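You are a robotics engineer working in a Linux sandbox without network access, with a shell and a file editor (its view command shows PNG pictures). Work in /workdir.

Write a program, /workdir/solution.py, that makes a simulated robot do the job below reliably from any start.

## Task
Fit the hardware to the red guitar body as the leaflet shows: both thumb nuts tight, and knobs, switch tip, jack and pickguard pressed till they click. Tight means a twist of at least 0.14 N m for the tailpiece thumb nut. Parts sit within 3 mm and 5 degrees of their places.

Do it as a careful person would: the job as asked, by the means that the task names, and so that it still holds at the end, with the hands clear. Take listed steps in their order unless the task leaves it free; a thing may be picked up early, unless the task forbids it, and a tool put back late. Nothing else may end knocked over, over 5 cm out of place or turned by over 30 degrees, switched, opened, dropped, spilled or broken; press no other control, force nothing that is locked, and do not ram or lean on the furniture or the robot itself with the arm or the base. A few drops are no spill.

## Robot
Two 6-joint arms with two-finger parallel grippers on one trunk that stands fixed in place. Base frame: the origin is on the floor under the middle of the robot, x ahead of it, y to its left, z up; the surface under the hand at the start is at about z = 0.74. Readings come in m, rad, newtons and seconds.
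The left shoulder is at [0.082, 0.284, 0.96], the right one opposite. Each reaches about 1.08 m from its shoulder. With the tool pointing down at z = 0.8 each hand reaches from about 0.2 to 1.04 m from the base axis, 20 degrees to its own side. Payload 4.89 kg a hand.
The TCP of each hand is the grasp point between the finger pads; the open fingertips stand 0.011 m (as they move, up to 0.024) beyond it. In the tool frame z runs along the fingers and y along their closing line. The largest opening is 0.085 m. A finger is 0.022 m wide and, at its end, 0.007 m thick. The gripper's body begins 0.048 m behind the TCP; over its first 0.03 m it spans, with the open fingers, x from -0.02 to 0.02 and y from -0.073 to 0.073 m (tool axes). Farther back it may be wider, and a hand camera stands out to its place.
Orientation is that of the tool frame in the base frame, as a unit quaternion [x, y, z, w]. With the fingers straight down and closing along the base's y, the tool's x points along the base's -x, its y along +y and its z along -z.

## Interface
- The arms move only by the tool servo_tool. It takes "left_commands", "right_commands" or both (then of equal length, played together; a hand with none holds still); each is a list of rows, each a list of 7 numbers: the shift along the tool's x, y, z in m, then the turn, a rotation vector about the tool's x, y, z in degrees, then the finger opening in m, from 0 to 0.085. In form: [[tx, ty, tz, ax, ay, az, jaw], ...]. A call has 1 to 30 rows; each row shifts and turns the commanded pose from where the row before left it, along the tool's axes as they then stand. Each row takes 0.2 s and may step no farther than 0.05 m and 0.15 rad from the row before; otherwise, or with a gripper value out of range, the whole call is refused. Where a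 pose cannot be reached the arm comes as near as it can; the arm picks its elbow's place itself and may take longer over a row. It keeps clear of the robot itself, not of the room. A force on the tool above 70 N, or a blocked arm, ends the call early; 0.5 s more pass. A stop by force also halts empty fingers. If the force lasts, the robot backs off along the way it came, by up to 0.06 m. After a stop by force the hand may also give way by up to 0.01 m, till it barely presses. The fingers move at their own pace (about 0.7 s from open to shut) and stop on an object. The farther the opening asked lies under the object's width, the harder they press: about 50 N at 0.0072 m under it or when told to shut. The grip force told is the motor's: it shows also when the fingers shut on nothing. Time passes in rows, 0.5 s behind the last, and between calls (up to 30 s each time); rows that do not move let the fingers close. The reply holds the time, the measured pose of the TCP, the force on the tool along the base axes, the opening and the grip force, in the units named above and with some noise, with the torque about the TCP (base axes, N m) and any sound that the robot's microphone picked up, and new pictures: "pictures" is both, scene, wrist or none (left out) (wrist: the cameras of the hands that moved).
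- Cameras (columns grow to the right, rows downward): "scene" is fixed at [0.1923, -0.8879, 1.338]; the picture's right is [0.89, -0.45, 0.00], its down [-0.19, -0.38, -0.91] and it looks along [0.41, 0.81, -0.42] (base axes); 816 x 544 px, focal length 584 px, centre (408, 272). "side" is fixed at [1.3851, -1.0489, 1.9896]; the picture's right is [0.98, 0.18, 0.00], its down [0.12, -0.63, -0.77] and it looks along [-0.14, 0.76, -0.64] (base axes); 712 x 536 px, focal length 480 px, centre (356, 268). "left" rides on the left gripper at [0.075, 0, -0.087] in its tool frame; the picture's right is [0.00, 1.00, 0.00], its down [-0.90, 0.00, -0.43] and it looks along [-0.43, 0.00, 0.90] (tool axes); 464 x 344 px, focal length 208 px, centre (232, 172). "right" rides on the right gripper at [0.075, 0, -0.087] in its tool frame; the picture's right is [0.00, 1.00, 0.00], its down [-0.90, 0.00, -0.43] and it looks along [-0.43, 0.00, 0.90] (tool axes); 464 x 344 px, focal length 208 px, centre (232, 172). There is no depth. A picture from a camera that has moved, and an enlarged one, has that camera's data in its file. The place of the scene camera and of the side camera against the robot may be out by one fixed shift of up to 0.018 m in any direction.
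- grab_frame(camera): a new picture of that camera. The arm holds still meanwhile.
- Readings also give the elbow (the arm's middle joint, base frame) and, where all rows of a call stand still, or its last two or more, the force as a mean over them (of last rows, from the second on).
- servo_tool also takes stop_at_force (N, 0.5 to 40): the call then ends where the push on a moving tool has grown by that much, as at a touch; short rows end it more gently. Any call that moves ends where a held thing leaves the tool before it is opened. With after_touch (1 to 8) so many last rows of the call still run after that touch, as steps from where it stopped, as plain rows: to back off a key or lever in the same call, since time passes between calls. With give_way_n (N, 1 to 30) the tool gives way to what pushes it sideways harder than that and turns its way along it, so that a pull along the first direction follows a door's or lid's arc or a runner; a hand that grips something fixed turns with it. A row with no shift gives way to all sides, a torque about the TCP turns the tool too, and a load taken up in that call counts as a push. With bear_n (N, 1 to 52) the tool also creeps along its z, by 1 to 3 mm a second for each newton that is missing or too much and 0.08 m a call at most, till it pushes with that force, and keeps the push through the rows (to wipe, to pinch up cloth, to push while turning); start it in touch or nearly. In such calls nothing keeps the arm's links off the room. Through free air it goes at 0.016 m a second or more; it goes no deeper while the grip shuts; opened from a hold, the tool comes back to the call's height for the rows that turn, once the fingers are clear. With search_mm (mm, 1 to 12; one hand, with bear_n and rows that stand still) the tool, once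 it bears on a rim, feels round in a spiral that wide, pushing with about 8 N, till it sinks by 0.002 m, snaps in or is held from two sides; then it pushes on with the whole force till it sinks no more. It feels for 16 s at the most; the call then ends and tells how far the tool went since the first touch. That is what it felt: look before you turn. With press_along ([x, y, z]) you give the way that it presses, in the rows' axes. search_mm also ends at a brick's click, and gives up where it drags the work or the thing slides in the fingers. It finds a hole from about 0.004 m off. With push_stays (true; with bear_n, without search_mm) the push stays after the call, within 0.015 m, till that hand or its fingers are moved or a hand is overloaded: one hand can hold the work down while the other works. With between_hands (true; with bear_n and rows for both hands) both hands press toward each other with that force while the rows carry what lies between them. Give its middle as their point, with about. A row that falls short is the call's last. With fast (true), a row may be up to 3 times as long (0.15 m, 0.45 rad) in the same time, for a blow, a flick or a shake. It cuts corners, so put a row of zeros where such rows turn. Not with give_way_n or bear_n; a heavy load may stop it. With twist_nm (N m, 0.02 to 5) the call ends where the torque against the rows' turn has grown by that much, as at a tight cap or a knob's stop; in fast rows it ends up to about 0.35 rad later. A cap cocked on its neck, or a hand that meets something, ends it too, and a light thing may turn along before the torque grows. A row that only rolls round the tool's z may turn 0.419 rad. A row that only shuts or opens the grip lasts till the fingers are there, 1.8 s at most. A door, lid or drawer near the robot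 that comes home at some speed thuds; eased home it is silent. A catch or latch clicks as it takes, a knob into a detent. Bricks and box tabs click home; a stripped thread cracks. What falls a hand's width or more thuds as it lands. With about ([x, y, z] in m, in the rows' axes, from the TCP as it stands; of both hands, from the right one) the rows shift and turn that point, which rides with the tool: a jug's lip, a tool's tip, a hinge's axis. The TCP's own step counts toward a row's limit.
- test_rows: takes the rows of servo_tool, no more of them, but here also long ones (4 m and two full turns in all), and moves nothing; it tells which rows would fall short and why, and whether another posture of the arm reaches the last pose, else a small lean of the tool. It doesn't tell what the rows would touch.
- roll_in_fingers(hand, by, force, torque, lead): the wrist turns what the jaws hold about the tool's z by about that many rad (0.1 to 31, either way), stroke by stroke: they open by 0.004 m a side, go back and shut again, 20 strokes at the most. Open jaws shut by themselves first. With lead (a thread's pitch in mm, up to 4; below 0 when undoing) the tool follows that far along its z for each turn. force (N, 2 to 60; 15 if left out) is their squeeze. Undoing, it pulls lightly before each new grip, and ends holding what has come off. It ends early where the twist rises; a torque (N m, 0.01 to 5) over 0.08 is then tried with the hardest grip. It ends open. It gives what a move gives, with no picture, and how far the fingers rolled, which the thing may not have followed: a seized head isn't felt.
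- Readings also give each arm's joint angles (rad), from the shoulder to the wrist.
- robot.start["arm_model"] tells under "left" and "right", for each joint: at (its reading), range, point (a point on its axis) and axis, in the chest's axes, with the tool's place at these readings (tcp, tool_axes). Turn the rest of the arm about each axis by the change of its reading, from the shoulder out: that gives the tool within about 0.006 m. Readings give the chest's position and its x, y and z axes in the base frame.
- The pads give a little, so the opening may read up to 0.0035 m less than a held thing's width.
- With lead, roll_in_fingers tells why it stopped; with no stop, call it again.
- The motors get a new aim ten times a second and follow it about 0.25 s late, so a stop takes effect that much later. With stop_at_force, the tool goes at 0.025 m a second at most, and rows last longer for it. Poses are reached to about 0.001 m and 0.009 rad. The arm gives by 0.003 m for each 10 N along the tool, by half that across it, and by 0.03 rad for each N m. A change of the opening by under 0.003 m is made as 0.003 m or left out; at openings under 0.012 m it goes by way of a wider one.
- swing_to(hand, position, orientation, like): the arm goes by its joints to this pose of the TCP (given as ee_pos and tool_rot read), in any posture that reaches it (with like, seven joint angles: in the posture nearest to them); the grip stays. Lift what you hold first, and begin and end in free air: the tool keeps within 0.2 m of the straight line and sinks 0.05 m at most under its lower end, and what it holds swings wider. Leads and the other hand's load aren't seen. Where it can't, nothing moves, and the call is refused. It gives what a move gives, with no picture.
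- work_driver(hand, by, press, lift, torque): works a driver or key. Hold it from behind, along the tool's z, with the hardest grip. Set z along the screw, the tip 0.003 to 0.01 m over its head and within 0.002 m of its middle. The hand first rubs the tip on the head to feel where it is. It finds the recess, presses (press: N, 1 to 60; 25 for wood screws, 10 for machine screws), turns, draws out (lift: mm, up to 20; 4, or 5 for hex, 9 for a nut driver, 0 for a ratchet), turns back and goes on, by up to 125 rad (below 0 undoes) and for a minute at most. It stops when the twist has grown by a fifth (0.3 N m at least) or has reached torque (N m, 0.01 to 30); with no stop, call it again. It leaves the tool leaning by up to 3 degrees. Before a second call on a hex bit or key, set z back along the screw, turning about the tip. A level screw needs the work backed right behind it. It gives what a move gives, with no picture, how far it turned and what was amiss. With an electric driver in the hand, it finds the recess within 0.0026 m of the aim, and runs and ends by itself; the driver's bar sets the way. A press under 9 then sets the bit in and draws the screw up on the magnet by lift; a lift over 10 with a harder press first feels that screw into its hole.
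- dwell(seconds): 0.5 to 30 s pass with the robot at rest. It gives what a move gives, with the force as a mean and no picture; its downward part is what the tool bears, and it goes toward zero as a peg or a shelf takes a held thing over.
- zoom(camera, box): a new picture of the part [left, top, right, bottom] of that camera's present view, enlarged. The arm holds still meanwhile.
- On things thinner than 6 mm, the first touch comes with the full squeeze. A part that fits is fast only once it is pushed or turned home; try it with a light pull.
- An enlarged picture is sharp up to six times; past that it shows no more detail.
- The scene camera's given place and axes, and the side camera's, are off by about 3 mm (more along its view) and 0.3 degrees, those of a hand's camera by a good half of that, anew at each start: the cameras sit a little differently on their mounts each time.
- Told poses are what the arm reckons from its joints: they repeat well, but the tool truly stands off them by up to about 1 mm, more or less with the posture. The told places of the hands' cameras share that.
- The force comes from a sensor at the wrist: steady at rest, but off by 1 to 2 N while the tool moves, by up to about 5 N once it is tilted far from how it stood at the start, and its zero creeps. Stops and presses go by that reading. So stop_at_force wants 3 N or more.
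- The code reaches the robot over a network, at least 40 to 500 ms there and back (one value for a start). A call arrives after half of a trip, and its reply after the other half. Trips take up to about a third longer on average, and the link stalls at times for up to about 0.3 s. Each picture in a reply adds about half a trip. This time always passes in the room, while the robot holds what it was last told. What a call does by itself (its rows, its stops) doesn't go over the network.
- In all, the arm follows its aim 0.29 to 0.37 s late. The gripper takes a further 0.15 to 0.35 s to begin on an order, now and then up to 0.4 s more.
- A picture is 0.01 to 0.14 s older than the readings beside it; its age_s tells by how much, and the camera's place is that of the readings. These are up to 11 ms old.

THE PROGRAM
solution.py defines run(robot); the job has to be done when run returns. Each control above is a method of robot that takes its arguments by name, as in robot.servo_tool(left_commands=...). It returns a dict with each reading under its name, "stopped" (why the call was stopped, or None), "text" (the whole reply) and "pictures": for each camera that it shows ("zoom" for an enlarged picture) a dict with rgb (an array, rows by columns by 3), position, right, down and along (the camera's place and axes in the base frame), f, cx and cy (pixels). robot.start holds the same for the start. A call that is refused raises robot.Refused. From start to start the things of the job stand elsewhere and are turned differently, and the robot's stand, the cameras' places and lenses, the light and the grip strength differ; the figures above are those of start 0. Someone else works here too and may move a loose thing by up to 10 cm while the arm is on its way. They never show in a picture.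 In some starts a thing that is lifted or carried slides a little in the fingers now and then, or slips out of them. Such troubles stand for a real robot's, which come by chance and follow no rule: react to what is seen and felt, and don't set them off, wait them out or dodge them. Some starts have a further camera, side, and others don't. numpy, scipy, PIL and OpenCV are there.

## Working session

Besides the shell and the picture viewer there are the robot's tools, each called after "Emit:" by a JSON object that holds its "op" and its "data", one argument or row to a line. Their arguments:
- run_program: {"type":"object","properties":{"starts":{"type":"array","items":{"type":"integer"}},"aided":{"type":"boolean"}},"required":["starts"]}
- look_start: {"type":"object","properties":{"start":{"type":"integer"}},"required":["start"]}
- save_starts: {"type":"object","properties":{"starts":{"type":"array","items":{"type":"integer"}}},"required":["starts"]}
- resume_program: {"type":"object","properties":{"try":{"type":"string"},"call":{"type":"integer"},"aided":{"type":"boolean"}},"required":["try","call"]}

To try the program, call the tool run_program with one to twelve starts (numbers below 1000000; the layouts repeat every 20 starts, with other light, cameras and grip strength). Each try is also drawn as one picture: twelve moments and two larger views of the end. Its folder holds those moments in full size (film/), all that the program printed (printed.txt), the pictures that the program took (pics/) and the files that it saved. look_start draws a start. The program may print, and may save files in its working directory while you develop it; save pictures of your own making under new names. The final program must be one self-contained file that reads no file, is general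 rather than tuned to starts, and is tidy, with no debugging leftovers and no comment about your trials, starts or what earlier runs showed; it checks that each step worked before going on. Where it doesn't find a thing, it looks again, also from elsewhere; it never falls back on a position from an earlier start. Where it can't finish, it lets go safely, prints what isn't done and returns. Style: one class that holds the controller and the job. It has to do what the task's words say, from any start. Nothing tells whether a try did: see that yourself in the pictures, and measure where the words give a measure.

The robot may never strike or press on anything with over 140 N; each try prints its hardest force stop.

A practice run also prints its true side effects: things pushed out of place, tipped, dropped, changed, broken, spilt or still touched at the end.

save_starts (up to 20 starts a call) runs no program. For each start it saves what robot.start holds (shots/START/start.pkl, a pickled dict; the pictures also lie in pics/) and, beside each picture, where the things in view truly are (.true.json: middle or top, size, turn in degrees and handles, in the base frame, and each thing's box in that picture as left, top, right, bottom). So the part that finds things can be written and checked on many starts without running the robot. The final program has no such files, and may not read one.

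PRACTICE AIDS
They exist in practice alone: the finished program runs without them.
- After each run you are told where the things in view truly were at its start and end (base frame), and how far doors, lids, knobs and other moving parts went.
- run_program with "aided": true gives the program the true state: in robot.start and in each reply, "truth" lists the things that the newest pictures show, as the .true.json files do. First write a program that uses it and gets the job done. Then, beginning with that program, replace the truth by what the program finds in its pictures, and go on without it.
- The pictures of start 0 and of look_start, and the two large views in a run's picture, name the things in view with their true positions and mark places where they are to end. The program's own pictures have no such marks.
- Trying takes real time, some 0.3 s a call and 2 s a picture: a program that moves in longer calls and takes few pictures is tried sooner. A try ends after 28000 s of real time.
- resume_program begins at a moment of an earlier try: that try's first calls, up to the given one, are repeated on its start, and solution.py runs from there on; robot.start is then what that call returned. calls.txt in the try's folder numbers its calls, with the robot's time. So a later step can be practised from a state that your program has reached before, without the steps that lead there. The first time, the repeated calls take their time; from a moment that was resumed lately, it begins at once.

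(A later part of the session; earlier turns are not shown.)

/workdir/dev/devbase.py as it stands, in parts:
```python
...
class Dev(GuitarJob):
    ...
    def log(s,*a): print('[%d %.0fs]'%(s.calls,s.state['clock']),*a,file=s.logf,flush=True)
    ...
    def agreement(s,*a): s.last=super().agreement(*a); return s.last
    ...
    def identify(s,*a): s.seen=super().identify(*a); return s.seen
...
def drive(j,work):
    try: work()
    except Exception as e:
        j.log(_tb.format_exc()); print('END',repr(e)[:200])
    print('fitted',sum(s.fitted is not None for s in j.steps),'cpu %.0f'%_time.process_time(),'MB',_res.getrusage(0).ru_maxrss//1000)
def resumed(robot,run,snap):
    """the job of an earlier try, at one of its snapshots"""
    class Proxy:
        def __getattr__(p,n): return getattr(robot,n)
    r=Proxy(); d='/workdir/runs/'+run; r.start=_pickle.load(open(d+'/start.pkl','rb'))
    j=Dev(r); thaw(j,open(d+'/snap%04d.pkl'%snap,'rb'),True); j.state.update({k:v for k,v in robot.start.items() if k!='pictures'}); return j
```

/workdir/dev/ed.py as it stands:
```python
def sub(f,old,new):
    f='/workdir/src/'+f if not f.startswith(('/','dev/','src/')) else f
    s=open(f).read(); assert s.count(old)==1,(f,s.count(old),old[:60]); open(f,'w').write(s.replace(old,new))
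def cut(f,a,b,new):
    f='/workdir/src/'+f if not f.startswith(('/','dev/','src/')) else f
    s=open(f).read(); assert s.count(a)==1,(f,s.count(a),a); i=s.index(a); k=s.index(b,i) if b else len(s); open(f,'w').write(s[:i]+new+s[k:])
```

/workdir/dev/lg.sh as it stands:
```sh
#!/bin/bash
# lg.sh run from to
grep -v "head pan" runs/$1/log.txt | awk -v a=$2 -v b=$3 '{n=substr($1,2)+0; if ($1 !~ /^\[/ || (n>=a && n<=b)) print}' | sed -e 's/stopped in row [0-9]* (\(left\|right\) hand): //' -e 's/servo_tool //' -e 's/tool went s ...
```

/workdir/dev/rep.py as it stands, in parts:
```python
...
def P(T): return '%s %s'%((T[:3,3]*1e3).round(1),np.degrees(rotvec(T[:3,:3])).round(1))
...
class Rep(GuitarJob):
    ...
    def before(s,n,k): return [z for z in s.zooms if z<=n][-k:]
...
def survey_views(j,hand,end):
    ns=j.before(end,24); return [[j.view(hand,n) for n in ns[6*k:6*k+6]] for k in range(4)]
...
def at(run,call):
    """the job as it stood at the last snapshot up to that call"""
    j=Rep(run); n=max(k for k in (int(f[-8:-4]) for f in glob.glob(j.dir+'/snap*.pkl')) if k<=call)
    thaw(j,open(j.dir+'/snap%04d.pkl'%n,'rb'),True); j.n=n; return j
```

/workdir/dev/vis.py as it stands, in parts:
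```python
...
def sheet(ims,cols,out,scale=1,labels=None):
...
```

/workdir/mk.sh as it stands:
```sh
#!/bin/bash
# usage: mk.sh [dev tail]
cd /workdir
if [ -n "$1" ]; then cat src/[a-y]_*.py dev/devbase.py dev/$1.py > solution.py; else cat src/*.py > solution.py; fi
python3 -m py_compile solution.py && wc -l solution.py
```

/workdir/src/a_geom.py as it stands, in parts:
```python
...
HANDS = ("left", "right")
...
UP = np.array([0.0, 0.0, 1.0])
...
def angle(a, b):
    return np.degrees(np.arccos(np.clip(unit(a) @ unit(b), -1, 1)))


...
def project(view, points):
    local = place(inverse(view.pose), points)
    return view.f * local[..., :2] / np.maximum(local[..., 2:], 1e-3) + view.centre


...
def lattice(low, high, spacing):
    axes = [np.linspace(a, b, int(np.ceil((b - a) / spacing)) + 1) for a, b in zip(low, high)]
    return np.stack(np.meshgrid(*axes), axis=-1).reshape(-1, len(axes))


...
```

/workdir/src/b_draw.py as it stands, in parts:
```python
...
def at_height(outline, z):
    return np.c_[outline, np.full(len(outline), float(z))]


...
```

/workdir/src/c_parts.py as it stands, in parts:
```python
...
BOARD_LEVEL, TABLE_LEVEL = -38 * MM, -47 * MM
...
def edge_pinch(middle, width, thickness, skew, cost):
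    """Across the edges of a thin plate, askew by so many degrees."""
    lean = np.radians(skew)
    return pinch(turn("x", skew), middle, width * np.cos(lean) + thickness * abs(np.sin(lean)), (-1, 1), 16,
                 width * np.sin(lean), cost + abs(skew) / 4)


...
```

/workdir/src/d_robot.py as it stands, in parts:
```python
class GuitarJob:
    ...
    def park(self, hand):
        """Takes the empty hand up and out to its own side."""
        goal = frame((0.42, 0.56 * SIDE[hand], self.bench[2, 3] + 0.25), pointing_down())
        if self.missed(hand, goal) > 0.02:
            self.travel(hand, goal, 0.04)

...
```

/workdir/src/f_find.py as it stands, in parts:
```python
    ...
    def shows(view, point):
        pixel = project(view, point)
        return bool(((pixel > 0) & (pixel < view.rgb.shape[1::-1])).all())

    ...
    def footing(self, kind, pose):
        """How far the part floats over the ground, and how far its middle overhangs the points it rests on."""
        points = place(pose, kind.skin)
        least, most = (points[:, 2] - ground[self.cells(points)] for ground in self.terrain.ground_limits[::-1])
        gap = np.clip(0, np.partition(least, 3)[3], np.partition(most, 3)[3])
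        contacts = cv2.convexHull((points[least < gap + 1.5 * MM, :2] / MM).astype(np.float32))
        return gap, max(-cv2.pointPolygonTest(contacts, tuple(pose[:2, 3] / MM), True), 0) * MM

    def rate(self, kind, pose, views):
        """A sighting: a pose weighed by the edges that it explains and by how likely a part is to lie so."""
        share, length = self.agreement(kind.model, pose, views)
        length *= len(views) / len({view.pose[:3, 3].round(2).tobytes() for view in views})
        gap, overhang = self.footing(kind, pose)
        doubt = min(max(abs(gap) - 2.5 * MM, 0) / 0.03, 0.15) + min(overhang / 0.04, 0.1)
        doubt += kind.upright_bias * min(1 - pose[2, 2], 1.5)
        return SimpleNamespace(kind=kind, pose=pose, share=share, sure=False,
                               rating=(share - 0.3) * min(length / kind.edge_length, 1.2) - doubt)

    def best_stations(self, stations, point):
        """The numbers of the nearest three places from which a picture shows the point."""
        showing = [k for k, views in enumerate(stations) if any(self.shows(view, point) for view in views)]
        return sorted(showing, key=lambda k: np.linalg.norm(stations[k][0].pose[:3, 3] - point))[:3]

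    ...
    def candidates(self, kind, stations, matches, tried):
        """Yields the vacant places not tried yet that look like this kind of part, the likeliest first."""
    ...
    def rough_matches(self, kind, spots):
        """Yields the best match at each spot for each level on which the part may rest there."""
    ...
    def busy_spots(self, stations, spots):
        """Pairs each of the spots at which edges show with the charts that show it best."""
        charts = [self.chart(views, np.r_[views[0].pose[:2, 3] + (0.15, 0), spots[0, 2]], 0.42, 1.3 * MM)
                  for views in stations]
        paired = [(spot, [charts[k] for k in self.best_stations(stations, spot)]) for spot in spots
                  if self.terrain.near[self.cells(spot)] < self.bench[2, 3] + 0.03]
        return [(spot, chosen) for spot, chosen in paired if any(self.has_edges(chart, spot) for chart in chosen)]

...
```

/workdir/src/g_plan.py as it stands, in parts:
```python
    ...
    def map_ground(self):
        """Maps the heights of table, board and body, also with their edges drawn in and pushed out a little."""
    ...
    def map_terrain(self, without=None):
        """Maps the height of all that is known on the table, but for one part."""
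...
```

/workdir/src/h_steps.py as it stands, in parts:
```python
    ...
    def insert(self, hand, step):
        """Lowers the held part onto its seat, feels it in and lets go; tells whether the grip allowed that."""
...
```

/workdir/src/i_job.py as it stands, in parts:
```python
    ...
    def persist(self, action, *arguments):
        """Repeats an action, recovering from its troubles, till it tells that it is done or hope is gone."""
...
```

```bash
cd /workdir && cat > dev/y5.py <<'EOF'
RUN,STEPS='023_start218',[7]
def run(robot):
    import glob
    T={int(l.split()[0]):float(l.split()[1]) for l in open('/workdir/runs/'+RUN+'/calls.txt') if l[0].isdigit()}
    n=min((int(f[-8:-4]) for f in glob.glob('/workdir/runs/'+RUN+'/snap*.pkl')),key=lambda k:abs(T[k]-robot.start['clock']))
    j=resumed(robot,RUN,n); j.log('resumed',n)
    def work():
        for k in STEPS: j.persist(j.advance,j.steps[k])
        for h in HANDS: j.park(h)
    drive(j,work)
EOF
./mk.sh y5
```

```text
2497 solution.py
```

Emit:
{"op": "resume_program", "data": {
  "try": "023_start218",
  "call": 452,
  "aided": true
}}

```text
start 218: the program ran to its end; ended at 1318 s after 87 calls; force stops 0; side effects: none; picture: runs/026_start218/film.png
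truly, at the start (base frame, m): cream bar pickup middle [0.786, 0.265, 0.761], turned 78.0 degrees; black bar pickup middle [0.861, 0.339, 0.761], turned -87.0 degrees; six-saddle bridge middle [0.578, 0.244, 0.755], turned 173.0 degrees; stop tailpiece middle [0.617, 0.342, 0.754], turned 47.0 degrees; control plate middle [0.883, -0.317, 0.762], turned -80.0 degrees; amber control knob middle [0.804, -0.312, 0.757], turned -97.0 degrees; amber control knob middle [0.76, -0.325, 0.757], turned -90.0 degrees; amber control knob middle [0.74, -0.371, 0.757], turned -17.0 degrees; tailpiece thumb nut middle [0.693, 0.244, 0.754], turned -154.0 degrees; tailpiece thumb nut middle [0.775, 0.402, 0.745], turned -79.0 degrees; switch tip middle [0.713, -0.325, 0.755], turned -40.0 degrees; output jack cup middle [0.57, -0.159, 0.762], turned -41.0 degrees; raised pickguard middle [0.611, -0.295, 0.757], turned -27.0 degrees; blue patch plug middle [0.805, 0.432, 0.747], turned -90.0 degrees; blue patch plug middle [0.805, 0.474, 0.747], turned -90.0 degrees; red patch plug middle [0.805, 0.516, 0.747], turned -90.0 degrees
truly, at the end (base frame, m): cream bar pickup middle [0.735, -0.085, 0.784], turned 90.0 degrees; black bar pickup middle [0.735, 0.005, 0.784], turned -90.0 degrees; six-saddle bridge middle [0.735, 0.045, 0.798], turned -90.0 degrees; stop tailpiece middle [0.735, 0.09, 0.795], turned 90.0 degrees; control plate middle [0.646, 0.071, 0.788], turned -90.0 degrees; amber control knob middle [0.804, -0.312, 0.757], turned -97.0 degrees; amber control knob middle [0.76, -0.325, 0.757], turned -90.0 degrees; amber control knob middle [0.74, -0.371, 0.757], turned -17.0 degrees; tailpiece thumb nut middle [0.776, 0.09, 0.806], turned -167.0 degrees; tailpiece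 thumb nut middle [0.694, 0.09, 0.806], turned -19.0 degrees; output jack cup middle [0.715, 0.144, 0.783], turned -45.0 degrees; raised pickguard middle [0.611, -0.294, 0.757], turned -26.0 degrees
fitted 8 cpu 40 MB 354
```

```bash
cd /workdir; dev/lg.sh 026_start218 0 900 220; echo ------; dev/lg.sh 023_start214 760 900 220
```

```text
[452 1118s] resumed 452
[464 1143s] inspect control plate [ 906.4 -307.6  753.7] tilt 72.9 share 0.63 rating 0.30 | truth d [ 0.4  1.4 -0.3] tilt 73
[464 1143s] plan pass right cost 17.2 lean 22 grip lean 90 width 15.2 spread 29.0 in hand [ 4.3  7.6 27.4] [-15.7 119.3 119.3] t 13
[467 1171s]   last look 0.67
[479 1195s]   held 0.66 SLID [-0.1 -0.6 -0.5] [0.2 1.9 0.1] w 17.8
[481 1200s]   held 0.64  [-0.3 -0.   0.6] [-0.  -0.2  0.4] w 17.8
[497 1232s]   offered 0.72 [-1.8 -0.7 -0.7] [-1.  -0.4 -0.3] at [ 814.  -238.2  832.6] taker in hand [-30.    0.   18.7] [  -0. -180.   -0.] leans 45 45
[497 1232s]   last look 0.19
[508 1258s]     let go F [-1.7 -0.3 -1. ] w 17.8 sprang [ 0.  -0.1 -0.1]
[512 1266s]   held 0.81  [-0.2  0.2 -0. ] [-0.1  0.4  0. ] w 28.7
[519 1278s]   body 0.79 [-0.5  2.4  0.9] [ 0.  -0.  -0.1]
[520 1278s]   held 0.85  [ 0.4  0.  -0.4] [-0.1  0.1  0.1] w 28.7
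[524 1286s]     over [-0.1 -0.2 16.8] F [ 0.7 -0.4 -1.9] w 28.7
[525 1289s]     felt [-0.2  0.8 14.5] F [ 0.7 -0.5 -0.1] w 28.7
[526 1291s]     felt [-0.3  0.7 14.3] F [ 0.7 -0.5 -0.1] w 28.7
[527 1296s]   > the left : [-0.0014, -0.0017, -0.0109] | it sank and bears again, or is held from two sides
[527 1296s]     searched [-1.4 -1.   3.4] F [ 0.9 -1.4  0.2] w 28.7
[528 1298s]     let go F [ 0.9 -1.4  0.2] w 28.7 sprang [0. 0. 0.]
[538 1309s]   body 0.65 [ 1.  -1.4 -0.4] [ 0.   0.  -0.1]
[538 1309s] EXAM control plate ok share 0.78 aside 0.0 above 0.8 lean 0.7  | truth d [0.5 0.3 1.7] tilt 0
------
[760 1433s]   held 0.00  [0. 0. 0.] [0. 0. 0.] w 2.8
[761 1439s]   held 0.00  [0. 0. 0.] [0. 0. 0.] w 2.8
[777 1466s]   offered 0.83 [-0.2  4.2 -0.1] [ 0.3  0.2 -0. ] at [ 685.6 -256.7  795.1] taker in hand [-17.6  -2.4  30.9] [  -0. -165.   -0.] leans 45 45
[777 1466s]   last look 0.16
[789 1489s]   missed F [-0.2  0.9 -0.8] w 58.4
[791 1495s] TROUBLE the fingers missed the pickguard
[794 1500s]   held 0.00  [0. 0. 0.] [0. 0. 0.] w 2.8
[810 1527s]   offered 0.82 [ 0.1 -0.1 -0.4] [-0.  -0.   0.5] at [ 686.  -260.5  797.2] taker in hand [-17.6  -2.4  31.9] [  -0. -165.   -0.] leans 45 45
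[810 1527s]   last look 0.16
[822 1550s]   missed F [ 0.2  0.3 -0.7] w 58.4
[824 1557s] TROUBLE the fingers missed the pickguard
[832 1572s]   held 0.00  [0. 0. 0.] [0. 0. 0.] w 2.8
[835 1578s]     let go F [-1.5 -1.8 -1.5] w 2.8 sprang [ 0.   0.  -0.1]
[836 1579s] set down [ 686.5 -260.6  770.3] tilt 47 lean 45
[842 1586s] inspect pickguard [ 689.1 -265.   758.4] tilt 30.8 share 0.86 rating 0.61 | truth d [ 0.1 -1.   1.4] tilt 31
[842 1586s] plan pass right cost 22.5 lean 35 grip lean 90 width 2.5 spread 59.0 in hand [20.  -6.7 33.1] [   0.  -127.3 -127.3] t 8
[845 1600s]   last look 0.86
[856 1621s]   held 0.00  [0. 0. 0.] [0. 0. 0.] w 2.8
[857 1624s]   held 0.00  [0. 0. 0.] [0. 0. 0.] w 2.8
[873 1650s]   offered 0.85 [ 0.3  3.1 -0.3] [ 0.6 -0.1  2.2] at [ 716.2 -258.8  801.2] taker in hand [-28.   -3.4  20.7] [  -0. -180.   -0.] leans 45 45
[873 1650s]   last look 0.14
[884 1671s]     let go F [-3.2 -1.6 -0.2] w 2.8 sprang [0. 0. 0.]
[888 1678s]   held 0.76  [-0.8 -0.5  0.1] [-0.1 -0.4 -0.1] w 41.2
[895 1689s]   body 0.83 [-1.1 -2.2 -1.2] [0.  0.1 0.2]
[896 1689s]   held 0.82  [ 0.2  0.3 -0.2] [-0.3 -0.  -0. ] w 41.2
[900 1695s]     over [-0.5 -0.2 10.4] F [ 0.1  0.3 -0.7] w 41.2
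```

Emit:
{"op": "resume_program", "data": {
  "try": "023_start218",
  "call": 440,
  "aided": true
}}

```text
start 218: the program ran to its end; ended at 1371 s after 142 calls; force stops 0; side effects: none; picture: runs/027_start218/film.png
truly, at the start (base frame, m): cream bar pickup middle [0.786, 0.265, 0.761], turned 78.0 degrees; black bar pickup middle [0.861, 0.339, 0.761], turned -87.0 degrees; six-saddle bridge middle [0.578, 0.244, 0.755], turned 173.0 degrees; stop tailpiece middle [0.617, 0.342, 0.754], turned 47.0 degrees; control plate middle [0.883, -0.317, 0.762], turned -80.0 degrees; amber control knob middle [0.804, -0.312, 0.757], turned -97.0 degrees; amber control knob middle [0.76, -0.325, 0.757], turned -90.0 degrees; amber control knob middle [0.74, -0.371, 0.757], turned -17.0 degrees; tailpiece thumb nut middle [0.693, 0.244, 0.754], turned -154.0 degrees; tailpiece thumb nut middle [0.775, 0.402, 0.745], turned -79.0 degrees; switch tip middle [0.713, -0.325, 0.755], turned -40.0 degrees; output jack cup middle [0.57, -0.159, 0.762], turned -41.0 degrees; raised pickguard middle [0.611, -0.295, 0.757], turned -27.0 degrees; blue patch plug middle [0.805, 0.432, 0.747], turned -90.0 degrees; blue patch plug middle [0.805, 0.474, 0.747], turned -90.0 degrees; red patch plug middle [0.805, 0.516, 0.747], turned -90.0 degrees
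truly, at the end (base frame, m): cream bar pickup middle [0.735, -0.085, 0.784], turned 90.0 degrees; black bar pickup middle [0.735, 0.006, 0.784], turned -90.0 degrees; six-saddle bridge middle [0.735, 0.046, 0.798], turned -90.0 degrees; stop tailpiece middle [0.735, 0.09, 0.795], turned 90.0 degrees; control plate middle [0.646, 0.071, 0.788], turned -90.0 degrees; amber control knob middle [0.804, -0.312, 0.757], turned -97.0 degrees; amber control knob middle [0.76, -0.325, 0.757], turned -90.0 degrees; amber control knob middle [0.74, -0.371, 0.757], turned -17.0 degrees; tailpiece thumb nut middle [0.776, 0.09, 0.806], turned -167.0 degrees; tailpiece thumb nut middle [0.694, 0.09, 0.806], turned -19.0 degrees; output jack cup middle [0.715, 0.144, 0.783], turned -45.0 degrees; raised pickguard middle [0.611, -0.294, 0.757], turned -26.0 degrees
fitted 8 cpu 27 MB 364
```

```bash
cd /workdir; dev/lg.sh 027_start218 0 900 220; echo -----; dev/lg.sh 023_start214 735 760 220; echo ----;  dev/lg.sh 023_start200 735 830 220; echo ----; dev/lg.sh 023_start202 290 560 300
```

```text
[440 1085s] resumed 440
[446 1100s] inspect control plate [ 886.  -315.3  762.1] tilt 23.0 share 0.68 rating 0.45 | truth d [-0.   0.7  1.1] tilt 24
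[446 1100s] plan upright right cost 12.6 lean 13 grip lean 10 width 29.0 spread 43.0 in hand [15.   0.1 12.1] [  -0.  -179.3  -15.7] t 2
[449 1111s]   last look 0.81
[461 1135s]   held 0.73 SLID [ 1.4 -0.1  0.5] [-0.  -0.4  0. ] w 28.7
[468 1150s]   held 0.69 SLID [ 0.  -0.1 -0.6] [0.3 0.8 0.1] w 28.7
[474 1160s]   held 0.66  [ 0.   0.1 -0.1] [ 0.3  0.1 -0. ] w 28.3
[477 1168s]     let go F [-0.7  0.8  1.6] w 28.3 sprang [0. 0. 0.]
[478 1170s] set down [ 815.2 -238.4  765.7] tilt 0 lean 10
[484 1178s] inspect control plate [ 815.3 -238.1  765.4] tilt 0.7 share 0.77 rating 0.53 | truth d [0.3 0.9 1.4] tilt 0
[484 1178s] plan seat right cost 5.3 lean 1 grip lean 0 width 29.2 spread 43.0 in hand [ 0.   0.  18.7] [  -0. -180.   -0.] t 2
[487 1186s]   last look 0.71
[499 1211s]   held 0.71 SLID [-0.9 -0.2  0.6] [ 0.2 -0.6 -0.2] w 28.7
[506 1225s]   body 0.76 [1.2 1.3 0.8] [ 0. -0.  0.]
[507 1225s]   held 0.79 SLID [ 0.4  0.3 -0.6] [-0.9  0.4  0.3] w 28.7
[514 1236s]   body 0.74 [-0.1 -0.2 -0. ] [-0.   0.  -0.1]
[515 1236s]   held 0.79  [ 0.1  0.  -0.1] [-0.2  0.  -0. ] w 28.7
[519 1245s]     over [-0.4 -0.4 16.4] F [0.3 1.2 0.1] w 28.7
[520 1247s]     felt [-0.1 -0.5 14.2] F [-0.1  1.   2.2] w 28.7
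[521 1249s]     felt [-0.3 -0.4 13.8] F [0.5 1.4 2.6] w 28.7
[522 1254s]   > the right : [-0.0006, 0.0015, -0.0065] | it sank and bears again, or is held from two sides
[522 1254s]     searched [-1.   0.9  7.2] F [0.6 1.5 1.2] w 28.7
[523 1256s]     let go F [0.6 1.5 1.2] w 28.7 sprang [0.  0.1 0.1]
[533 1269s]   body 0.69 [-1.2 -1.3 -0.3] [-0.  0.  0.]
[533 1269s] EXAM control plate ok share 0.83 aside 1.0 above 8.4 lean 6.6  | truth d [-1.1  0.5  1.3] tilt 7
[533 1269s] TROUBLE the control plate does not sit right
[540 1288s] inspect control plate [646.2  70.2 797.6] tilt 6.7 share 0.82 rating 0.26 | truth d [0.2 0.2 1.6] tilt 7
[540 1288s] plan seat left cost 4.9 lean 7 grip lean 0 width 29.2 spread 43.0 in hand [ 0.   0.  18.7] [  -0. -180.   -0.] t 1
[543 1296s]   last look 0.78
[555 1320s]   held 0.73  [-0.7  0.1  0.3] [0.  0.1 0.1] w 28.7
[562 1330s]   body 0.75 [-0.   2.4  0.5] [ 0.  -0.  -0.2]
[563 1330s]   held 0.77  [ 0.   0.  -0.1] [ 0.1 -0.2 -0. ] w 28.7
[567 1338s]     over [ 0.4 -0.3 17.1] F [ 0.6 -0.7 -2.1] w 28.7
[568 1341s]     felt [-0.9 -0.7 13.2] F [ 0.6 -1.1 -0.7] w 28.7
[569 1343s]     felt [-0.6 -0.5 12.4] F [-1.1 -0.7 -3.5] w 28.7
[570 1350s]   > the left : [-0.0009, 0.0003, 0.0002] | it sank and bears again, or is held from two sides
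[570 1350s]     searched [-1.6 -0.1  2.4] F [ 1.1 -1.5 -0.6] w 29.0
[571 1352s]     let go F [ 1.1 -1.5 -0.6] w 29.0 sprang [0. 0. 0.]
[581 1363s]   body 0.66 [ 0.7 -1.1 -0.3] [ 0.  -0.   0.1]
[581 1363s] EXAM control plate ok share 0.80 aside 0.3 above 0.7 lean 0.8  | truth d [0.4 0.4 1.7] tilt 0
-----
[740 1375s]   body 0.62 [ 0.5 -1.4  0.2] [-0.1 -0.1 -0.1]
[740 1375s] EXAM switch tip ok share 0.67 aside 0.6 above -0.5 lean 0.2 fast | truth d [ 1.4 -0.6  0.7] tilt 0
[746 1384s] inspect pickguard [ 589.2 -275.3  758.3] tilt 30.6 share 0.83 rating 0.59 | truth d [ 0.2 -1.3  1.3] tilt 31
[746 1384s] plan pass right cost 17.6 lean 35 grip lean 90 width 2.5 spread 57.0 in hand [ 5.  -6.8 31.6] [   0.  -127.3 -127.3] t 20
[749 1412s]   last look 0.48
[760 1433s]   held 0.00  [0. 0. 0.] [0. 0. 0.] w 2.8
----
[740 1447s]   body 0.78 [-0.4 -0.2 -0.4] [-0. -0.  0.]
[741 1447s]   held 0.66  [ 0. -0. -0.] [0.1 0.4 0. ] w 11.9
[745 1454s]     over [-0.4 -0.  12.2] F [-0.2 -0.3  0.8] w 11.9
[746 1456s]     felt [-0.4 -0.   8.9] F [-0.1 -0.2  1.2] w 11.9
[747 1458s]     felt [0.1 0.1 8.9] F [-0.2 -0.4  1.4] w 11.9
[748 1462s]   > the right : [0.0009, -0.0008, -0.0089] | heard: snap | it sank and bears again, or is held from two sides
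[748 1462s]     searched [ 0.8 -0.9 -0. ] F [ 0.6 -0.4  1.9] w 11.9
[749 1464s]     let go F [ 0.6 -0.4  1.9] w 11.9 sprang [0. 0. 0.]
[759 1472s]   body 0.68 [0.5 0.4 0. ] [-0.   0.  -0.1]
[759 1472s] EXAM switch tip ok share 0.60 aside 0.5 above -0.1 lean 0.3 fast | truth d [ 0.7  1.  -0.1] tilt 1
[765 1482s] inspect pickguard [ 659.2 -421.   753.5] tilt 21.4 share 0.81 rating 0.59 | truth d [-0.8  1.   0.5] tilt 22
[765 1482s] plan seat right cost 6.0 lean 20 grip lean 15 width 43.7 spread 58.0 in hand [-17.6  -2.4  31.9] [  -0. -165.   -0.] t 0
[768 1488s]   last look 0.91
[780 1512s]   missed F [-0.7  0.4  0.1] w 58.4
[780 1512s] last look 0.91 F [-0.7  0.4  0.1] w 58.4
[780 1512s] TROUBLE the fingers missed the pickguard
[787 1521s] inspect pickguard [ 653.3 -427.8  753.7] tilt 28.6 share 0.80 rating 0.54 | truth d [-0.7  1.2  0.7] tilt 28
[787 1521s] plan seat right cost 4.8 lean 29 grip lean 0 width 43.7 spread 58.0 in hand [20.   2.4 22.4] [-180.   -0.   -0.] t 1
[790 1530s]   last look 0.95
[802 1550s]   held 0.86 SLID [ 1.8  0.3 -0.8] [-0.4 -0.5 -1.3] w 43.0
[809 1560s]   body 0.62 [-0.9 -0.2  0.1] [ 0.  -0.  -0.1]
[810 1560s]   held 0.89 SLID [ 1.3 -0.4  0.1] [ 0.2 -0.4 -3.2] w 42.3
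[817 1570s]   body 0.64 [-0.2 -0.  -0.2] [ 0.  -0.   0.1]
[818 1570s]   held 0.89  [ 0.  -0.  -0.2] [ 0.2  0.2 -0. ] w 42.3
[822 1577s]     over [-0.2 -0.3 10.8] F [ 0.  -0.1 -0.2] w 42.3
[823 1579s]     felt [ 0.  -0.3  8.1] F [ 0.2 -0.2  1.3] w 42.3
[824 1581s]     felt [-0.2 -0.3  8.1] F [ 0.2 -0.3  0.5] w 42.3
[825 1585s]   > the right : [0.0, -0.0008, -0.0071] | it sank and bears again, or is held from two sides
[825 1585s]     searched [-0.3 -1.   1.1] F [ 0.3 -0.4  3. ] w 42.3
[828 1590s]     pressed [-0.3 -0.9  1.1] F [ 1.4 -0.9  5.2] w 42.3
----
[290 456s]   > roll_in_fingers fingers rolled: 12.008 | strokes: 6
[291 499s]   > roll_in_fingers fingers rolled: 12.008 | strokes: 5
[292 548s]   > roll_in_fingers fingers rolled: 12.008 | strokes: 5
[293 573s]   > roll_in_fingers fingers rolled: 1.955 | strokes: 3 | stopped: the twist at the wrist rose to the torque asked for
[293 573s]     screwed [-0.6 -0.2 -0.5] F [-0.9 -0.3  0.2] w 29.6
[294 575s]     let go F [-0.9 -0.3  0.2] w 29.6 sprang [0.  0.  0.1]
[304 584s]   body 0.74 [-0.4  0.1  0.8] [ 0. -0.  0.]
[304 584s] EXAM thumb nut ok share 0.74 aside 0.2 above -0.3 lean 0.2 fast | truth d [0.7 0.5 1. ] tilt 0
[304 584s] TROUBLE no thumb nut is in sight
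[361 611s] SURVEY ['left', 'right'] 92s pickguard [ 574. -346.  755.] t12 0.78/0.57; jack [ 673. -261.  764.] t0 0.71/0.45; switch tip [ 791. -335.  757.] t75 0.71/0.35; knob [ 842. -269.  758.] t9 0.66/0.36; knob [ 723. -405.  759.] t0 0.60/0.40; knob [ 761. -325.  758.] t0 0.55/0.34; thumb nut [ 9
[367 649s] inspect thumb nut [ 983.1 -323.1  753.8] NONE  | truth d [ 207.1 -412.1  -52.2] tilt 0
[367 649s] TROUBLE the thumb nut is not where it was expected
[367 649s] TROUBLE no thumb nut is in sight
[377 662s]   body 0.77 [ 0.1 -0.1 -0.2] [-0.1  0.1 -0.1]
[377 662s] EXAM thumb nut NONE share 0.25 aside 0.6 above -3.5 lean 0.6  | truth d [-81.2   0.9  -2.3] tilt 0
[377 662s] TROUBLE the thumb nut is not on its seat
[434 690s] SURVEY ['left', 'right'] 60s pickguard [ 574. -347.  755.] t10 0.80/0.60; control plate [ 971. -297.  757.] t0 0.68/0.36; jack [ 673. -261.  763.] t0 0.68/0.42; switch tip [ 793. -334.  756.] t85 0.70/0.37; knob [ 723. -405.  758.] t0 0.57/0.37; knob [ 842. -269.  757.] t0 0.60/0.34; knob
[441 731s] inspect thumb nut [542.5 162.2 749.4] tilt 90.1 share 0.72 rating 0.34 | truth d [ 0.5  0.2 -0.6] tilt 90
[441 731s] plan upright left cost 12.8 lean 30 grip lean 120 width 21.0 spread 35.0 in hand [ 0.   0.  20.6] [  0. -60.   0.] t 1
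[444 736s]   last look 0.74
[456 757s]   held 0.83  [-0.2 -0.  -0.5] [-0.2  0.3 -0.3] w 19.6
[463 772s]   held 0.89  [ 0.4  0.  -0.5] [-0.1  0.3 -0.1] w 19.6
[466 779s]     let go F [-0.1  0.1  0.6] w 19.6 sprang [0. 0. 0.]
[467 780s] set down [613.5 206.6 759.1] tilt 150 lean 29
[474 794s] inspect thumb nut [610.  205.5 754.8] tilt 0.3 share 0.66 rating 0.40 | truth d [1.  0.5 0.8] tilt 0
[474 794s] plan seat left cost 1.2 lean 0 grip lean 0 width 21.0 spread 35.0 in hand [-0.   0.  19.4] [ 46.6 173.9   0. ] t 0
[477 798s]   last look 0.74
[489 818s]   held 0.88  [-0.2 -0.  -0.3] [ 0.  -0.4  0. ] w 19.6
[496 826s]   body 0.85 [ 0.3 -0.1 -0.1] [ 0.1  0.  -0. ]
[497 826s]   held 0.92  [ 0.1 -0.  -0.1] [ 0.   0.1 -0. ] w 19.6
[501 833s]     over [ 0.4  0.5 10.8] F [-1.  -0.9 -0.2] w 19.6
[502 835s]     felt [0.2 0.5 5.9] F [-0.7 -1.   0.3] w 19.6
[503 876s]   > roll_in_fingers fingers rolled: 12.008 | strokes: 5
[504 926s]   > roll_in_fingers fingers rolled: 12.008 | strokes: 5
[505 976s]   > roll_in_fingers fingers rolled: 12.008 | strokes: 5
[506 1000s]   > roll_in_fingers fingers rolled: 1.92 | strokes: 3 | stopped: the twist at the wrist rose to the torque asked for
[506 1000s]     screwed [-0.9  0.5  0.6] F [-0.7 -0.9  0.1] w 30.0
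[507 1002s]     let go F [-0.7 -0.9  0.1] w 30.0 sprang [0. 0. 0.]
[517 1010s]   body 0.76 [-0.6  0.1  0.3] [-0.1 -0.  -0.1]
[517 1010s] EXAM thumb nut ok share 0.72 aside 0.0 above -0.3 lean 0.3 fast | truth d [0.9 0.7 1.1] tilt 0
[524 1023s] inspect jack [ 672.1 -261.1  763.8] tilt 0.4 share 0.77 rating 0.51 | truth d [ 0.1 -0.1  1.8] tilt 0
[524 1023s] plan seat right cost 2.2 lean 0 grip lean 0 width 14.8 spread 29.0 in hand [ 0.   0.  31.8] [  -0. -180.   -0.] t 1
[527 1028s]   last look 0.83
[539 1049s]   missed F [-0.1  0.9 -0.7] w 28.9
[539 1049s] last look 0.83 F [-0.1  0.9 -0.7] w 28.9
[539 1049s] TROUBLE the fingers missed the jack
[551 1061s] inspect jack [ 672.1 -260.9  763.7] NONE  | truth d [ 68.1 -12.9   1.7] tilt 0
[551 1061s] TROUBLE the jack is not where it was expected
```

```bash
cd /workdir && python3 - <<'EOF'
import sys; sys.path.insert(0,'dev')
from ed import *
sub('src/c_parts.py','''width * np.cos(lean) + thickness * abs(np.sin(lean)), (-1, 1), 16,
                 width * np.sin(lean), cost + abs(skew) / 4)''','''width * np.cos(lean) + thickness * abs(np.sin(lean)), (-1, 1),
                 step=width * np.sin(lean), cost=cost + abs(skew) / 4)''')
EOF
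cat > /tmp/t18.py <<'EOF'
exec(open('/workdir/dev/rep.py').read())
j=at('023_start202',304); print(j.n)
kind=j.kinds['thumb nut']; pt=np.array([.542,.162,.750]); ims=[]
for end in (37,332,405):
    ns=j.before(end,24); print(ns[0],ns[-1])
    st=survey_views(j,'left',end); j.map_ground(); j.map_terrain()
    s=j.identify(kind,st,pt); print('identify',s and (P(s.pose),s.share,s.rating))
    spots = j.bench[:3, 3] + at_height(lattice((-0.26, -0.54), (0.3, 0.54), 0.04), BOARD_LEVEL + 0.008); spots=spots[spots[:,1]>-0.03]
    m=sorted(j.rough_matches(kind,j.busy_spots(st,spots)),key=lambda x:-x[0])
    print([(round(e,2),(p[:3,3]*1e3).round().tolist()) for e,p in m if np.linalg.norm(p[:2,3]-pt[:2])<0.02])
    tried=[]; c=list(itertools.islice(j.candidates(kind,st,m,tried),14)); print([(x*1e3).round().tolist() for x in c]); print([round(e,2) for e,p in m[:40]])
    for k in j.best_stations(st,pt):
        v=[v for v in st[k] if j.shows(v,pt)][0]; u=project(v,pt).astype(int); im=np.pad(v.rgb,((60,60),(60,60),(0,0)))[u[1]:u[1]+120,u[0]:u[0]+120]; ims.append(im)
sheet(ims,3,'/workdir/view/a.png',2.5)
EOF
OMP_NUM_THREADS=1 python3 /tmp/t18.py
```

```text
304
11 37
identify ('[545.5 163.4 752.5] [51.   6.3 -1. ]', np.float64(0.44545916828693544), np.float64(0.12567061749327926))
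[(np.float64(0.68), [542.0, 163.0, 752.0]), (np.float64(0.63), [544.0, 165.0, 761.0]), (np.float64(0.61), [542.0, 160.0, 752.0]), (np.float64(0.53), [544.0, 160.0, 761.0])]
[[644.0, 258.0, 756.0], [677.0, 238.0, 761.0], [674.0, 288.0, 761.0], [542.0, 163.0, 752.0], [526.0, 278.0, 752.0], [570.0, 301.0, 761.0], [848.0, 239.0, 761.0], [588.0, 310.0, 761.0], [778.0, 333.0, 761.0], [886.0, 224.0, 761.0], [787.0, 467.0, 752.0], [844.0, 427.0, 752.0], [781.0, 553.0, 752.0], [868.0, 184.0, 752.0]]
[np.float64(0.73), np.float64(0.71), np.float64(0.69), np.float64(0.68), np.float64(0.67), np.float64(0.65), np.float64(0.64), np.float64(0.64), np.float64(0.64), np.float64(0.63), np.float64(0.63), np.float64(0.62), np.float64(0.61), np.float64(0.6), np.float64(0.6), np.float64(0.6), np.float64(0.6), np.float64(0.6), np.float64(0.58), np.float64(0.58), np.float64(0.58), np.float64(0.57), np.float64(0.57), np.float64(0.57), np.float64(0.56), np.float64(0.56), np.float64(0.56), np.float64(0.55), np.float64(0.55), np.float64(0.55), np.float64(0.55), np.float64(0.54), np.float64(0.54), np.float64(0.53), np.float64(0.53), np.float64(0.52), np.float64(0.52), np.float64(0.52), np.float64(0.52), np.float64(0.52)]
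306 332
identify ('[545.5 162.2 746.8] [-0.  -0.  -0.7]', np.float64(0.42008470900220163), np.float64(0.15433464159171398))
[(np.float64(0.67), [542.0, 163.0, 752.0]), (np.float64(0.61), [542.0, 165.0, 761.0]), (np.float64(0.6), [544.0, 160.0, 752.0]), (np.float64(0.51), [545.0, 159.0, 761.0])]
[[542.0, 163.0, 752.0], [940.0, 425.0, 752.0], [561.0, 377.0, 752.0], [783.0, 467.0, 752.0], [903.0, 480.0, 752.0], [952.0, 514.0, 753.0], [508.0, 140.0, 752.0], [550.0, 302.0, 752.0], [930.0, 491.0, 752.0], [562.0, 21.0, 752.0], [561.0, 79.0, 752.0], [831.0, 160.0, 761.0], [862.0, 201.0, 761.0], [862.0, 274.0, 761.0]]
[np.float64(0.68), np.float64(0.67), np.float64(0.67), np.float64(0.65), np.float64(0.64), np.float64(0.63), np.float64(0.61), np.float64(0.6), np.float64(0.6), np.float64(0.58), np.float64(0.57), np.float64(0.57), np.float64(0.56), np.float64(0.56), np.float64(0.54), np.float64(0.53), np.float64(0.53), np.float64(0.53), np.float64(0.53), np.float64(0.51), np.float64(0.51), np.float64(0.51), np.float64(0.5), np.float64(0.5), np.float64(0.5), np.float64(0.49), np.float64(0.49), np.float64(0.49), np.float64(0.49), np.float64(0.49), np.float64(0.49), np.float64(0.48), np.float64(0.48), np.float64(0.48), np.float64(0.48), np.float64(0.48), np.float64(0.48), np.float64(0.48), np.float64(0.48), np.float64(0.47)]
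379 405
identify ('[542.8 161.1 748.8] [-7.3 90.6 -0.4]', np.float64(0.6892025242720166), np.float64(0.13254515873703157))
[(np.float64(0.66), [542.0, 163.0, 752.0]), (np.float64(0.64), [542.0, 160.0, 752.0]), (np.float64(0.61), [542.0, 165.0, 761.0]), (np.float64(0.54), [545.0, 160.0, 756.0]), (np.float64(0.41), [532.0, 160.0, 752.0]), (np.float64(0.41), [532.0, 159.0, 752.0])]
[[542.0, 163.0, 752.0], [868.0, 140.0, 752.0], [844.0, 467.0, 752.0], [781.0, 553.0, 752.0], [781.0, 511.0, 752.0], [930.0, 488.0, 752.0], [862.0, 153.0, 761.0], [506.0, 106.0, 752.0], [550.0, 244.0, 761.0], [779.0, 426.0, 752.0], [561.0, -7.0, 752.0], [868.0, 0.0, 752.0], [867.0, 198.0, 752.0], [561.0, 377.0, 752.0]]
[np.float64(0.66), np.float64(0.66), np.float64(0.66), np.float64(0.64), np.float64(0.64), np.float64(0.63), np.float64(0.61), np.float64(0.61), np.float64(0.59), np.float64(0.58), np.float64(0.57), np.float64(0.57), np.float64(0.56), np.float64(0.55), np.float64(0.54), np.float64(0.54), np.float64(0.53), np.float64(0.53), np.float64(0.53), np.float64(0.52), np.float64(0.52), np.float64(0.52), np.float64(0.51), np.float64(0.51), np.float64(0.5), np.float64(0.5), np.float64(0.5), np.float64(0.49), np.float64(0.49), np.float64(0.48), np.float64(0.48), np.float64(0.48), np.float64(0.48), np.float64(0.47), np.float64(0.47), np.float64(0.47), np.float64(0.47), np.float64(0.47), np.float64(0.47), np.float64(0.47)]
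```

View /workdir/view/a.png

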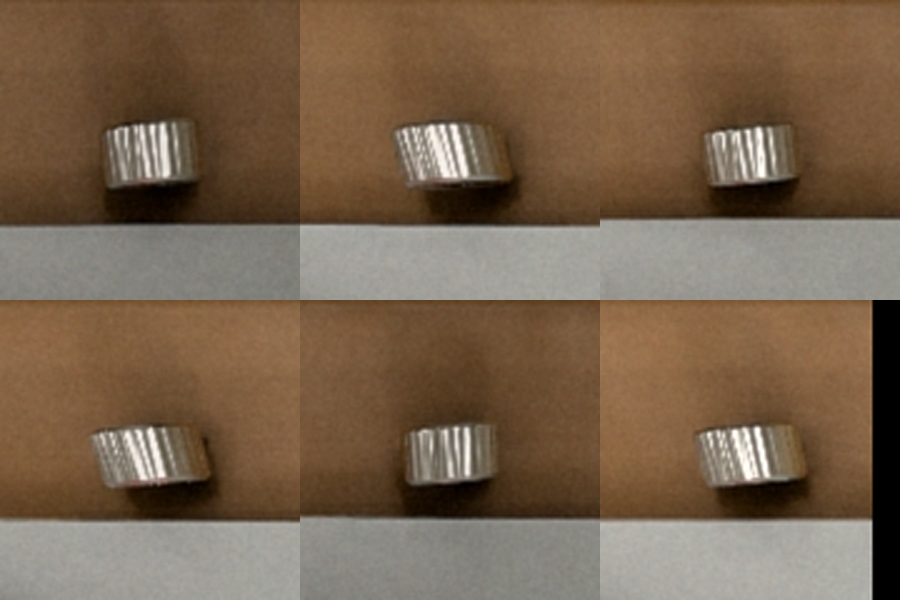

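```bash
cd /workdir && cat > /tmp/t19.py <<'EOF'
exec(open('/workdir/dev/rep.py').read())
j=at('023_start202',304); print(j.n)
kind=j.kinds['thumb nut']; pt=np.array([.542,.163,.752]); ims=[]
r0=j.rate
def rate(k,p,v):
    s=r0(k,p,v); sh,l=j.agreement(k.model,p,v); g,o=j.footing(k,p); print('    ',P(p),'tilt %.0f share %.2f len %.2f gap %.1f over %.1f rating %.2f'%(angle(p[:3,2],UP),sh,l/k.edge_length,g*1e3,o*1e3,s.rating)); return s
j.rate=rate
for end in (37,332,405):
    st=survey_views(j,'left',end); j.map_ground(); j.map_terrain()
    s=j.identify(kind,st,pt); print('identify',s and (P(s.pose),s.share,s.rating))
EOF
OMP_NUM_THREADS=1 python3 /tmp/t19.py; cat dev/t_survey.py
```

```text
304
     [546.4 159.9 746.8] [-1.1 -0.2  0.7] tilt 1 share 0.37 len 0.95 gap -8.0 over 6.5 rating -0.18
     [542.7 163.5 750.7] [  4.3 -87.7   2.6] tilt 88 share 0.53 len 0.38 gap -1.0 over 0.0 rating 0.09
     [546.4 159.9 746.8] [-1.1 -0.2  0.7] tilt 1 share 0.37 len 0.95 gap -8.0 over 6.5 rating -0.18
     [542.4 163.4 750.6] [-7.3 93.9 -0.2] tilt 94 share 0.61 len 0.38 gap -1.2 over 0.0 rating 0.12
     [545.9 161.4 749.5] [20.6  3.7  0.2] tilt 21 share 0.38 len 0.96 gap -0.0 over 0.0 rating 0.08
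     [545.4 163.4 752.5] [-128.3   -0.7    4.3] tilt 128 share 0.44 len 0.86 gap 0.0 over 0.0 rating 0.12
     [546.4 159.9 746.8] [-1.1 -0.2  0.7] tilt 1 share 0.37 len 0.95 gap -8.0 over 6.5 rating -0.18
     [546.4 159.8 746.5] [-0.  -0.  -0.4] tilt 0 share 0.37 len 0.95 gap -8.3 over 6.5 rating -0.18
identify ('[545.4 163.4 752.5] [-128.3   -0.7    4.3]', np.float64(0.44289885872476026), np.float64(0.12271027865104507))
     [545.5 161.9 746.9] [-4.7  0.4 -0.4] tilt 5 share 0.44 len 0.95 gap -0.4 over 0.0 rating 0.13
     [542.9 163.2 751.6] [  2.2 -89.3   3.8] tilt 89 share 0.71 len 0.37 gap -0.1 over 0.0 rating 0.15
     [545.5 161.9 746.9] [-4.7  0.4 -0.4] tilt 5 share 0.44 len 0.95 gap -0.4 over 0.0 rating 0.13
     [542.9 163.1 751.3] [  8.3 -88.9  -2.2] tilt 89 share 0.70 len 0.38 gap -0.4 over 0.0 rating 0.15
     [545.7 163.7 746.3] [13.  -1.5  3.5] tilt 13 share 0.41 len 0.97 gap -2.2 over 0.0 rating 0.11
     [545.1 163.9 750.8] [88.6 10.7 -5.8] tilt 89 share 0.43 len 0.63 gap -0.9 over 0.0 rating 0.08
     [545.2 165.9 751.5] [31.2  0.1 -0.2] tilt 31 share 0.43 len 0.92 gap 0.0 over 0.0 rating 0.12
     [545.5 162.2 746.8] [-0.  -0.  -0.6] tilt 0 share 0.42 len 0.95 gap 0.0 over 0.0 rating 0.11
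identify ('[542.9 163.1 751.3] [  8.3 -88.9  -2.2]', np.float64(0.6993736725702029), np.float64(0.1536783542525034))
     [545.5 160.4 745. ] [ 6.3  2.7 -1.5] tilt 7 share 0.39 len 0.95 gap -2.6 over 0.0 rating 0.08
     [542.7 162.3 751.4] [  4.5 -89.    1.9] tilt 89 share 0.64 len 0.39 gap -0.3 over 0.0 rating 0.13
     [545.5 160.4 745. ] [ 6.3  2.7 -1.5] tilt 7 share 0.39 len 0.95 gap -2.6 over 0.0 rating 0.08
     [542.8 161.1 748.9] [-7.3 90.6 -0.4] tilt 91 share 0.70 len 0.37 gap -2.8 over 0.0 rating 0.14
     [545.  160.  752.7] [72.6  6.8 -1.7] tilt 73 share 0.42 len 0.61 gap 0.0 over 0.0 rating 0.07
     [545.5 160.4 745. ] [ 6.3  2.7 -1.5] tilt 7 share 0.39 len 0.95 gap -2.6 over 0.0 rating 0.08
     [545.5 160.8 749. ] [21.2  3.3 -0.5] tilt 21 share 0.40 len 0.97 gap -0.6 over 0.0 rating 0.10
     [545.6 160.5 746.6] [0.  0.  3.5] tilt 0 share 0.34 len 0.95 gap 0.0 over 0.0 rating 0.04
identify ('[542.8 161.1 748.9] [-7.3 90.6 -0.4]', np.float64(0.6952258479952572), np.float64(0.13601738387429524))
exec(open('/workdir/dev/rep.py').read())
import resource
def ends(j):
    z=j.zooms; return z[6+23], z[6+47] if len(z)>53 else None
for run in sys.argv[1:]:
    j=Rep(run); bearings(j); a,b=ends(j); t=time.process_time(); j.search({h:survey_views(j,h,e) for h,e in zip(HANDS,(a,b)) if e})
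    T=j.truth(); out=[]; used=set()
    for k in j.kinds.values():
        if not k.grips: continue
        for u in T:
            if NAMES[k.name] in u['name'] and 'size' in u and (b or u['centre'][1]>0):
                m=[p for p in j.loose if p.kind is k and np.linalg.norm(p.pose[:3,3]-u['centre'])<0.006]
                if m: used.add(id(m[0])); out.append('%.2f'%m[0].rating+('' if abs(min(angle((m[0].pose[:3,:3]@s)[:,2],UP) for s in k.turns)-min(u['tilt'],180-u['tilt'] if k.name=='thumb nut' else 999))<16 else '(TILT %s %d/%d)'%(k.name,angle(m[0].pose[:3,2],UP),u['tilt'])))
                else: out.append('MISS %s %s t%d %s'%(k.name,np.array(u['centre'])*1e3,u['tilt'],['%s %.2f/%.2f'%(p.kind.name,p.share,p.rating) for p in j.sightings if np.linalg.norm(p.pose[:3,3]-u['centre'])<0.02]))
    print(run,'%.0fs %dMB'%(time.process_time()-t,resource.getrusage(0).ru_maxrss//1000),' '.join(out),'| FALSE',['%s %s %.2f/%.2f'%(p.kind.name,(p.pose[:3,3]*1e3).round(),p.share,p.rating) for p in j.loose if p.kind.grips and id(p) not in used],'plugs',sum(not p.kind.grips for p in j.loose),[len(v) for v in j.clutter.values()],flush=True)
```

```bash
cd /workdir && python3 - <<'EOF'
import sys; sys.path.insert(0,'dev')
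from ed import *
sub('src/f_find.py','''rating=(share - 0.3) * min(length / kind.edge_length, 1.2) - doubt)''','''rating=(share - 0.3) * min(length / kind.edge_length, 1.25) ** 0.75 - doubt)''')
EOF
sed -i 's/^    j=Rep(run); bearings(j)/    j=Rep(run); bearings(j)/' dev/t_survey.py
(OMP_NUM_THREADS=1 timeout 570 python3 dev/t_survey.py 023_start202 023_start208 018_start163 018_start171 > /tmp/s1.txt 2>&1 &) ; OMP_NUM_THREADS=1 timeout 570 python3 dev/t_survey.py 023_start205 023_start200 014_start157 018_start177 > /tmp/s2.txt 2>&1; sleep 5; cat /tmp/s1.txt /tmp/s2.txt
```

```text
023_start202 83s 439MB 0.65 0.37 0.49 0.40 0.11 0.34 0.40 0.44 0.35 0.30 0.32 0.41 0.48 | FALSE [] plugs 7 [13932, 1165, 1418]
023_start208 82s 442MB 0.55 0.46 0.26 0.30 0.27 0.44 0.48 0.56 0.34 0.37 0.24 0.52 0.60 | FALSE [] plugs 6 [13932, 1332, 1268]
018_start163 60s 442MB 0.53 0.38 0.35 0.33 0.36 0.15 0.40 0.47 0.36 0.40 0.38 0.51 0.54 | FALSE [] plugs 7 [13932, 1202, 1250]
023_start205 81s 440MB 0.60 0.35 0.41 0.32 0.47 0.17 0.53 0.63 0.38 0.36 0.28 0.50 0.62 | FALSE [] plugs 7 [13932, 1176, 1337]
023_start200 65s 440MB 0.36 0.54 0.53 0.50 0.39 0.31 0.52 0.58 0.50 0.37 0.24 0.45 0.53 | FALSE [] plugs 7 [13932, 1211, 1421]
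014_start157 61s 440MB 0.59 0.54 0.65 0.50 0.40 0.42 0.22 0.22 0.49 0.32 0.26 0.37 0.37 0.40 0.52 | FALSE [] plugs 7 [13932, 1267, 1295]
018_start177 58s 441MB 0.55 0.57 0.62 0.55 0.48 0.41 0.27 0.27 0.49 0.38 0.31 0.34 0.34 0.32 0.41 | FALSE [] plugs 7 [13932, 1233, 1334]
```

```bash
cd /workdir && cat /tmp/s1.txt /tmp/s2.txt | cut -c1-200; grep -n "0.75 - doubt\|quantile\|def balance_colours\|def plate_pinches\|def edge_pinch" src/*.py; awk 'length>120{print FILENAME": "FNR": "length}' src/*.py; ./mk.sh x2
```

```text
023_start202 83s 439MB 0.65 0.37 0.49 0.40 0.11 0.34 0.40 0.44 0.35 0.30 0.32 0.41 0.48 | FALSE [] plugs 7 [13932, 1165, 1418]
023_start208 82s 442MB 0.55 0.46 0.26 0.30 0.27 0.44 0.48 0.56 0.34 0.37 0.24 0.52 0.60 | FALSE [] plugs 6 [13932, 1332, 1268]
018_start163 60s 442MB 0.53 0.38 0.35 0.33 0.36 0.15 0.40 0.47 0.36 0.40 0.38 0.51 0.54 | FALSE [] plugs 7 [13932, 1202, 1250]
018_start171 66s 448MB 0.50 0.43 0.50(TILT bridge 20/0) 0.34 0.32 0.44 0.27 0.54 0.34 0.32 0.26 0.45 0.66 | FALSE [] plugs 7 [13932, 1265, 1369]
023_start205 81s 440MB 0.60 0.35 0.41 0.32 0.47 0.17 0.53 0.63 0.38 0.36 0.28 0.50 0.62 | FALSE [] plugs 7 [13932, 1176, 1337]
023_start200 65s 440MB 0.36 0.54 0.53 0.50 0.39 0.31 0.52 0.58 0.50 0.37 0.24 0.45 0.53 | FALSE [] plugs 7 [13932, 1211, 1421]
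014_start157 61s 440MB 0.59 0.54 0.65 0.50 0.40 0.42 0.22 0.22 0.49 0.32 0.26 0.37 0.37 0.40 0.52 | FALSE [] plugs 7 [13932, 1267, 1295]
018_start177 58s 441MB 0.55 0.57 0.62 0.55 0.48 0.41 0.27 0.27 0.49 0.38 0.31 0.34 0.34 0.32 0.41 | FALSE [] plugs 7 [13932, 1233, 1334]
src/c_parts.py:114:def edge_pinch(middle, width, thickness, skew, cost):
src/c_parts.py:121:def plate_pinches():
src/f_find.py:149:                               rating=(share - 0.3) * min(length / kind.edge_length, 1.25) ** 0.75 - doubt)
src/f_find.py:300:        labels, count = ndimage.label(ndimage.binary_opening(redness > np.quantile(redness, 0.9), iterations=3))
src/f_find.py:321:    def balance_colours(self, views):
2489 solution.py
```

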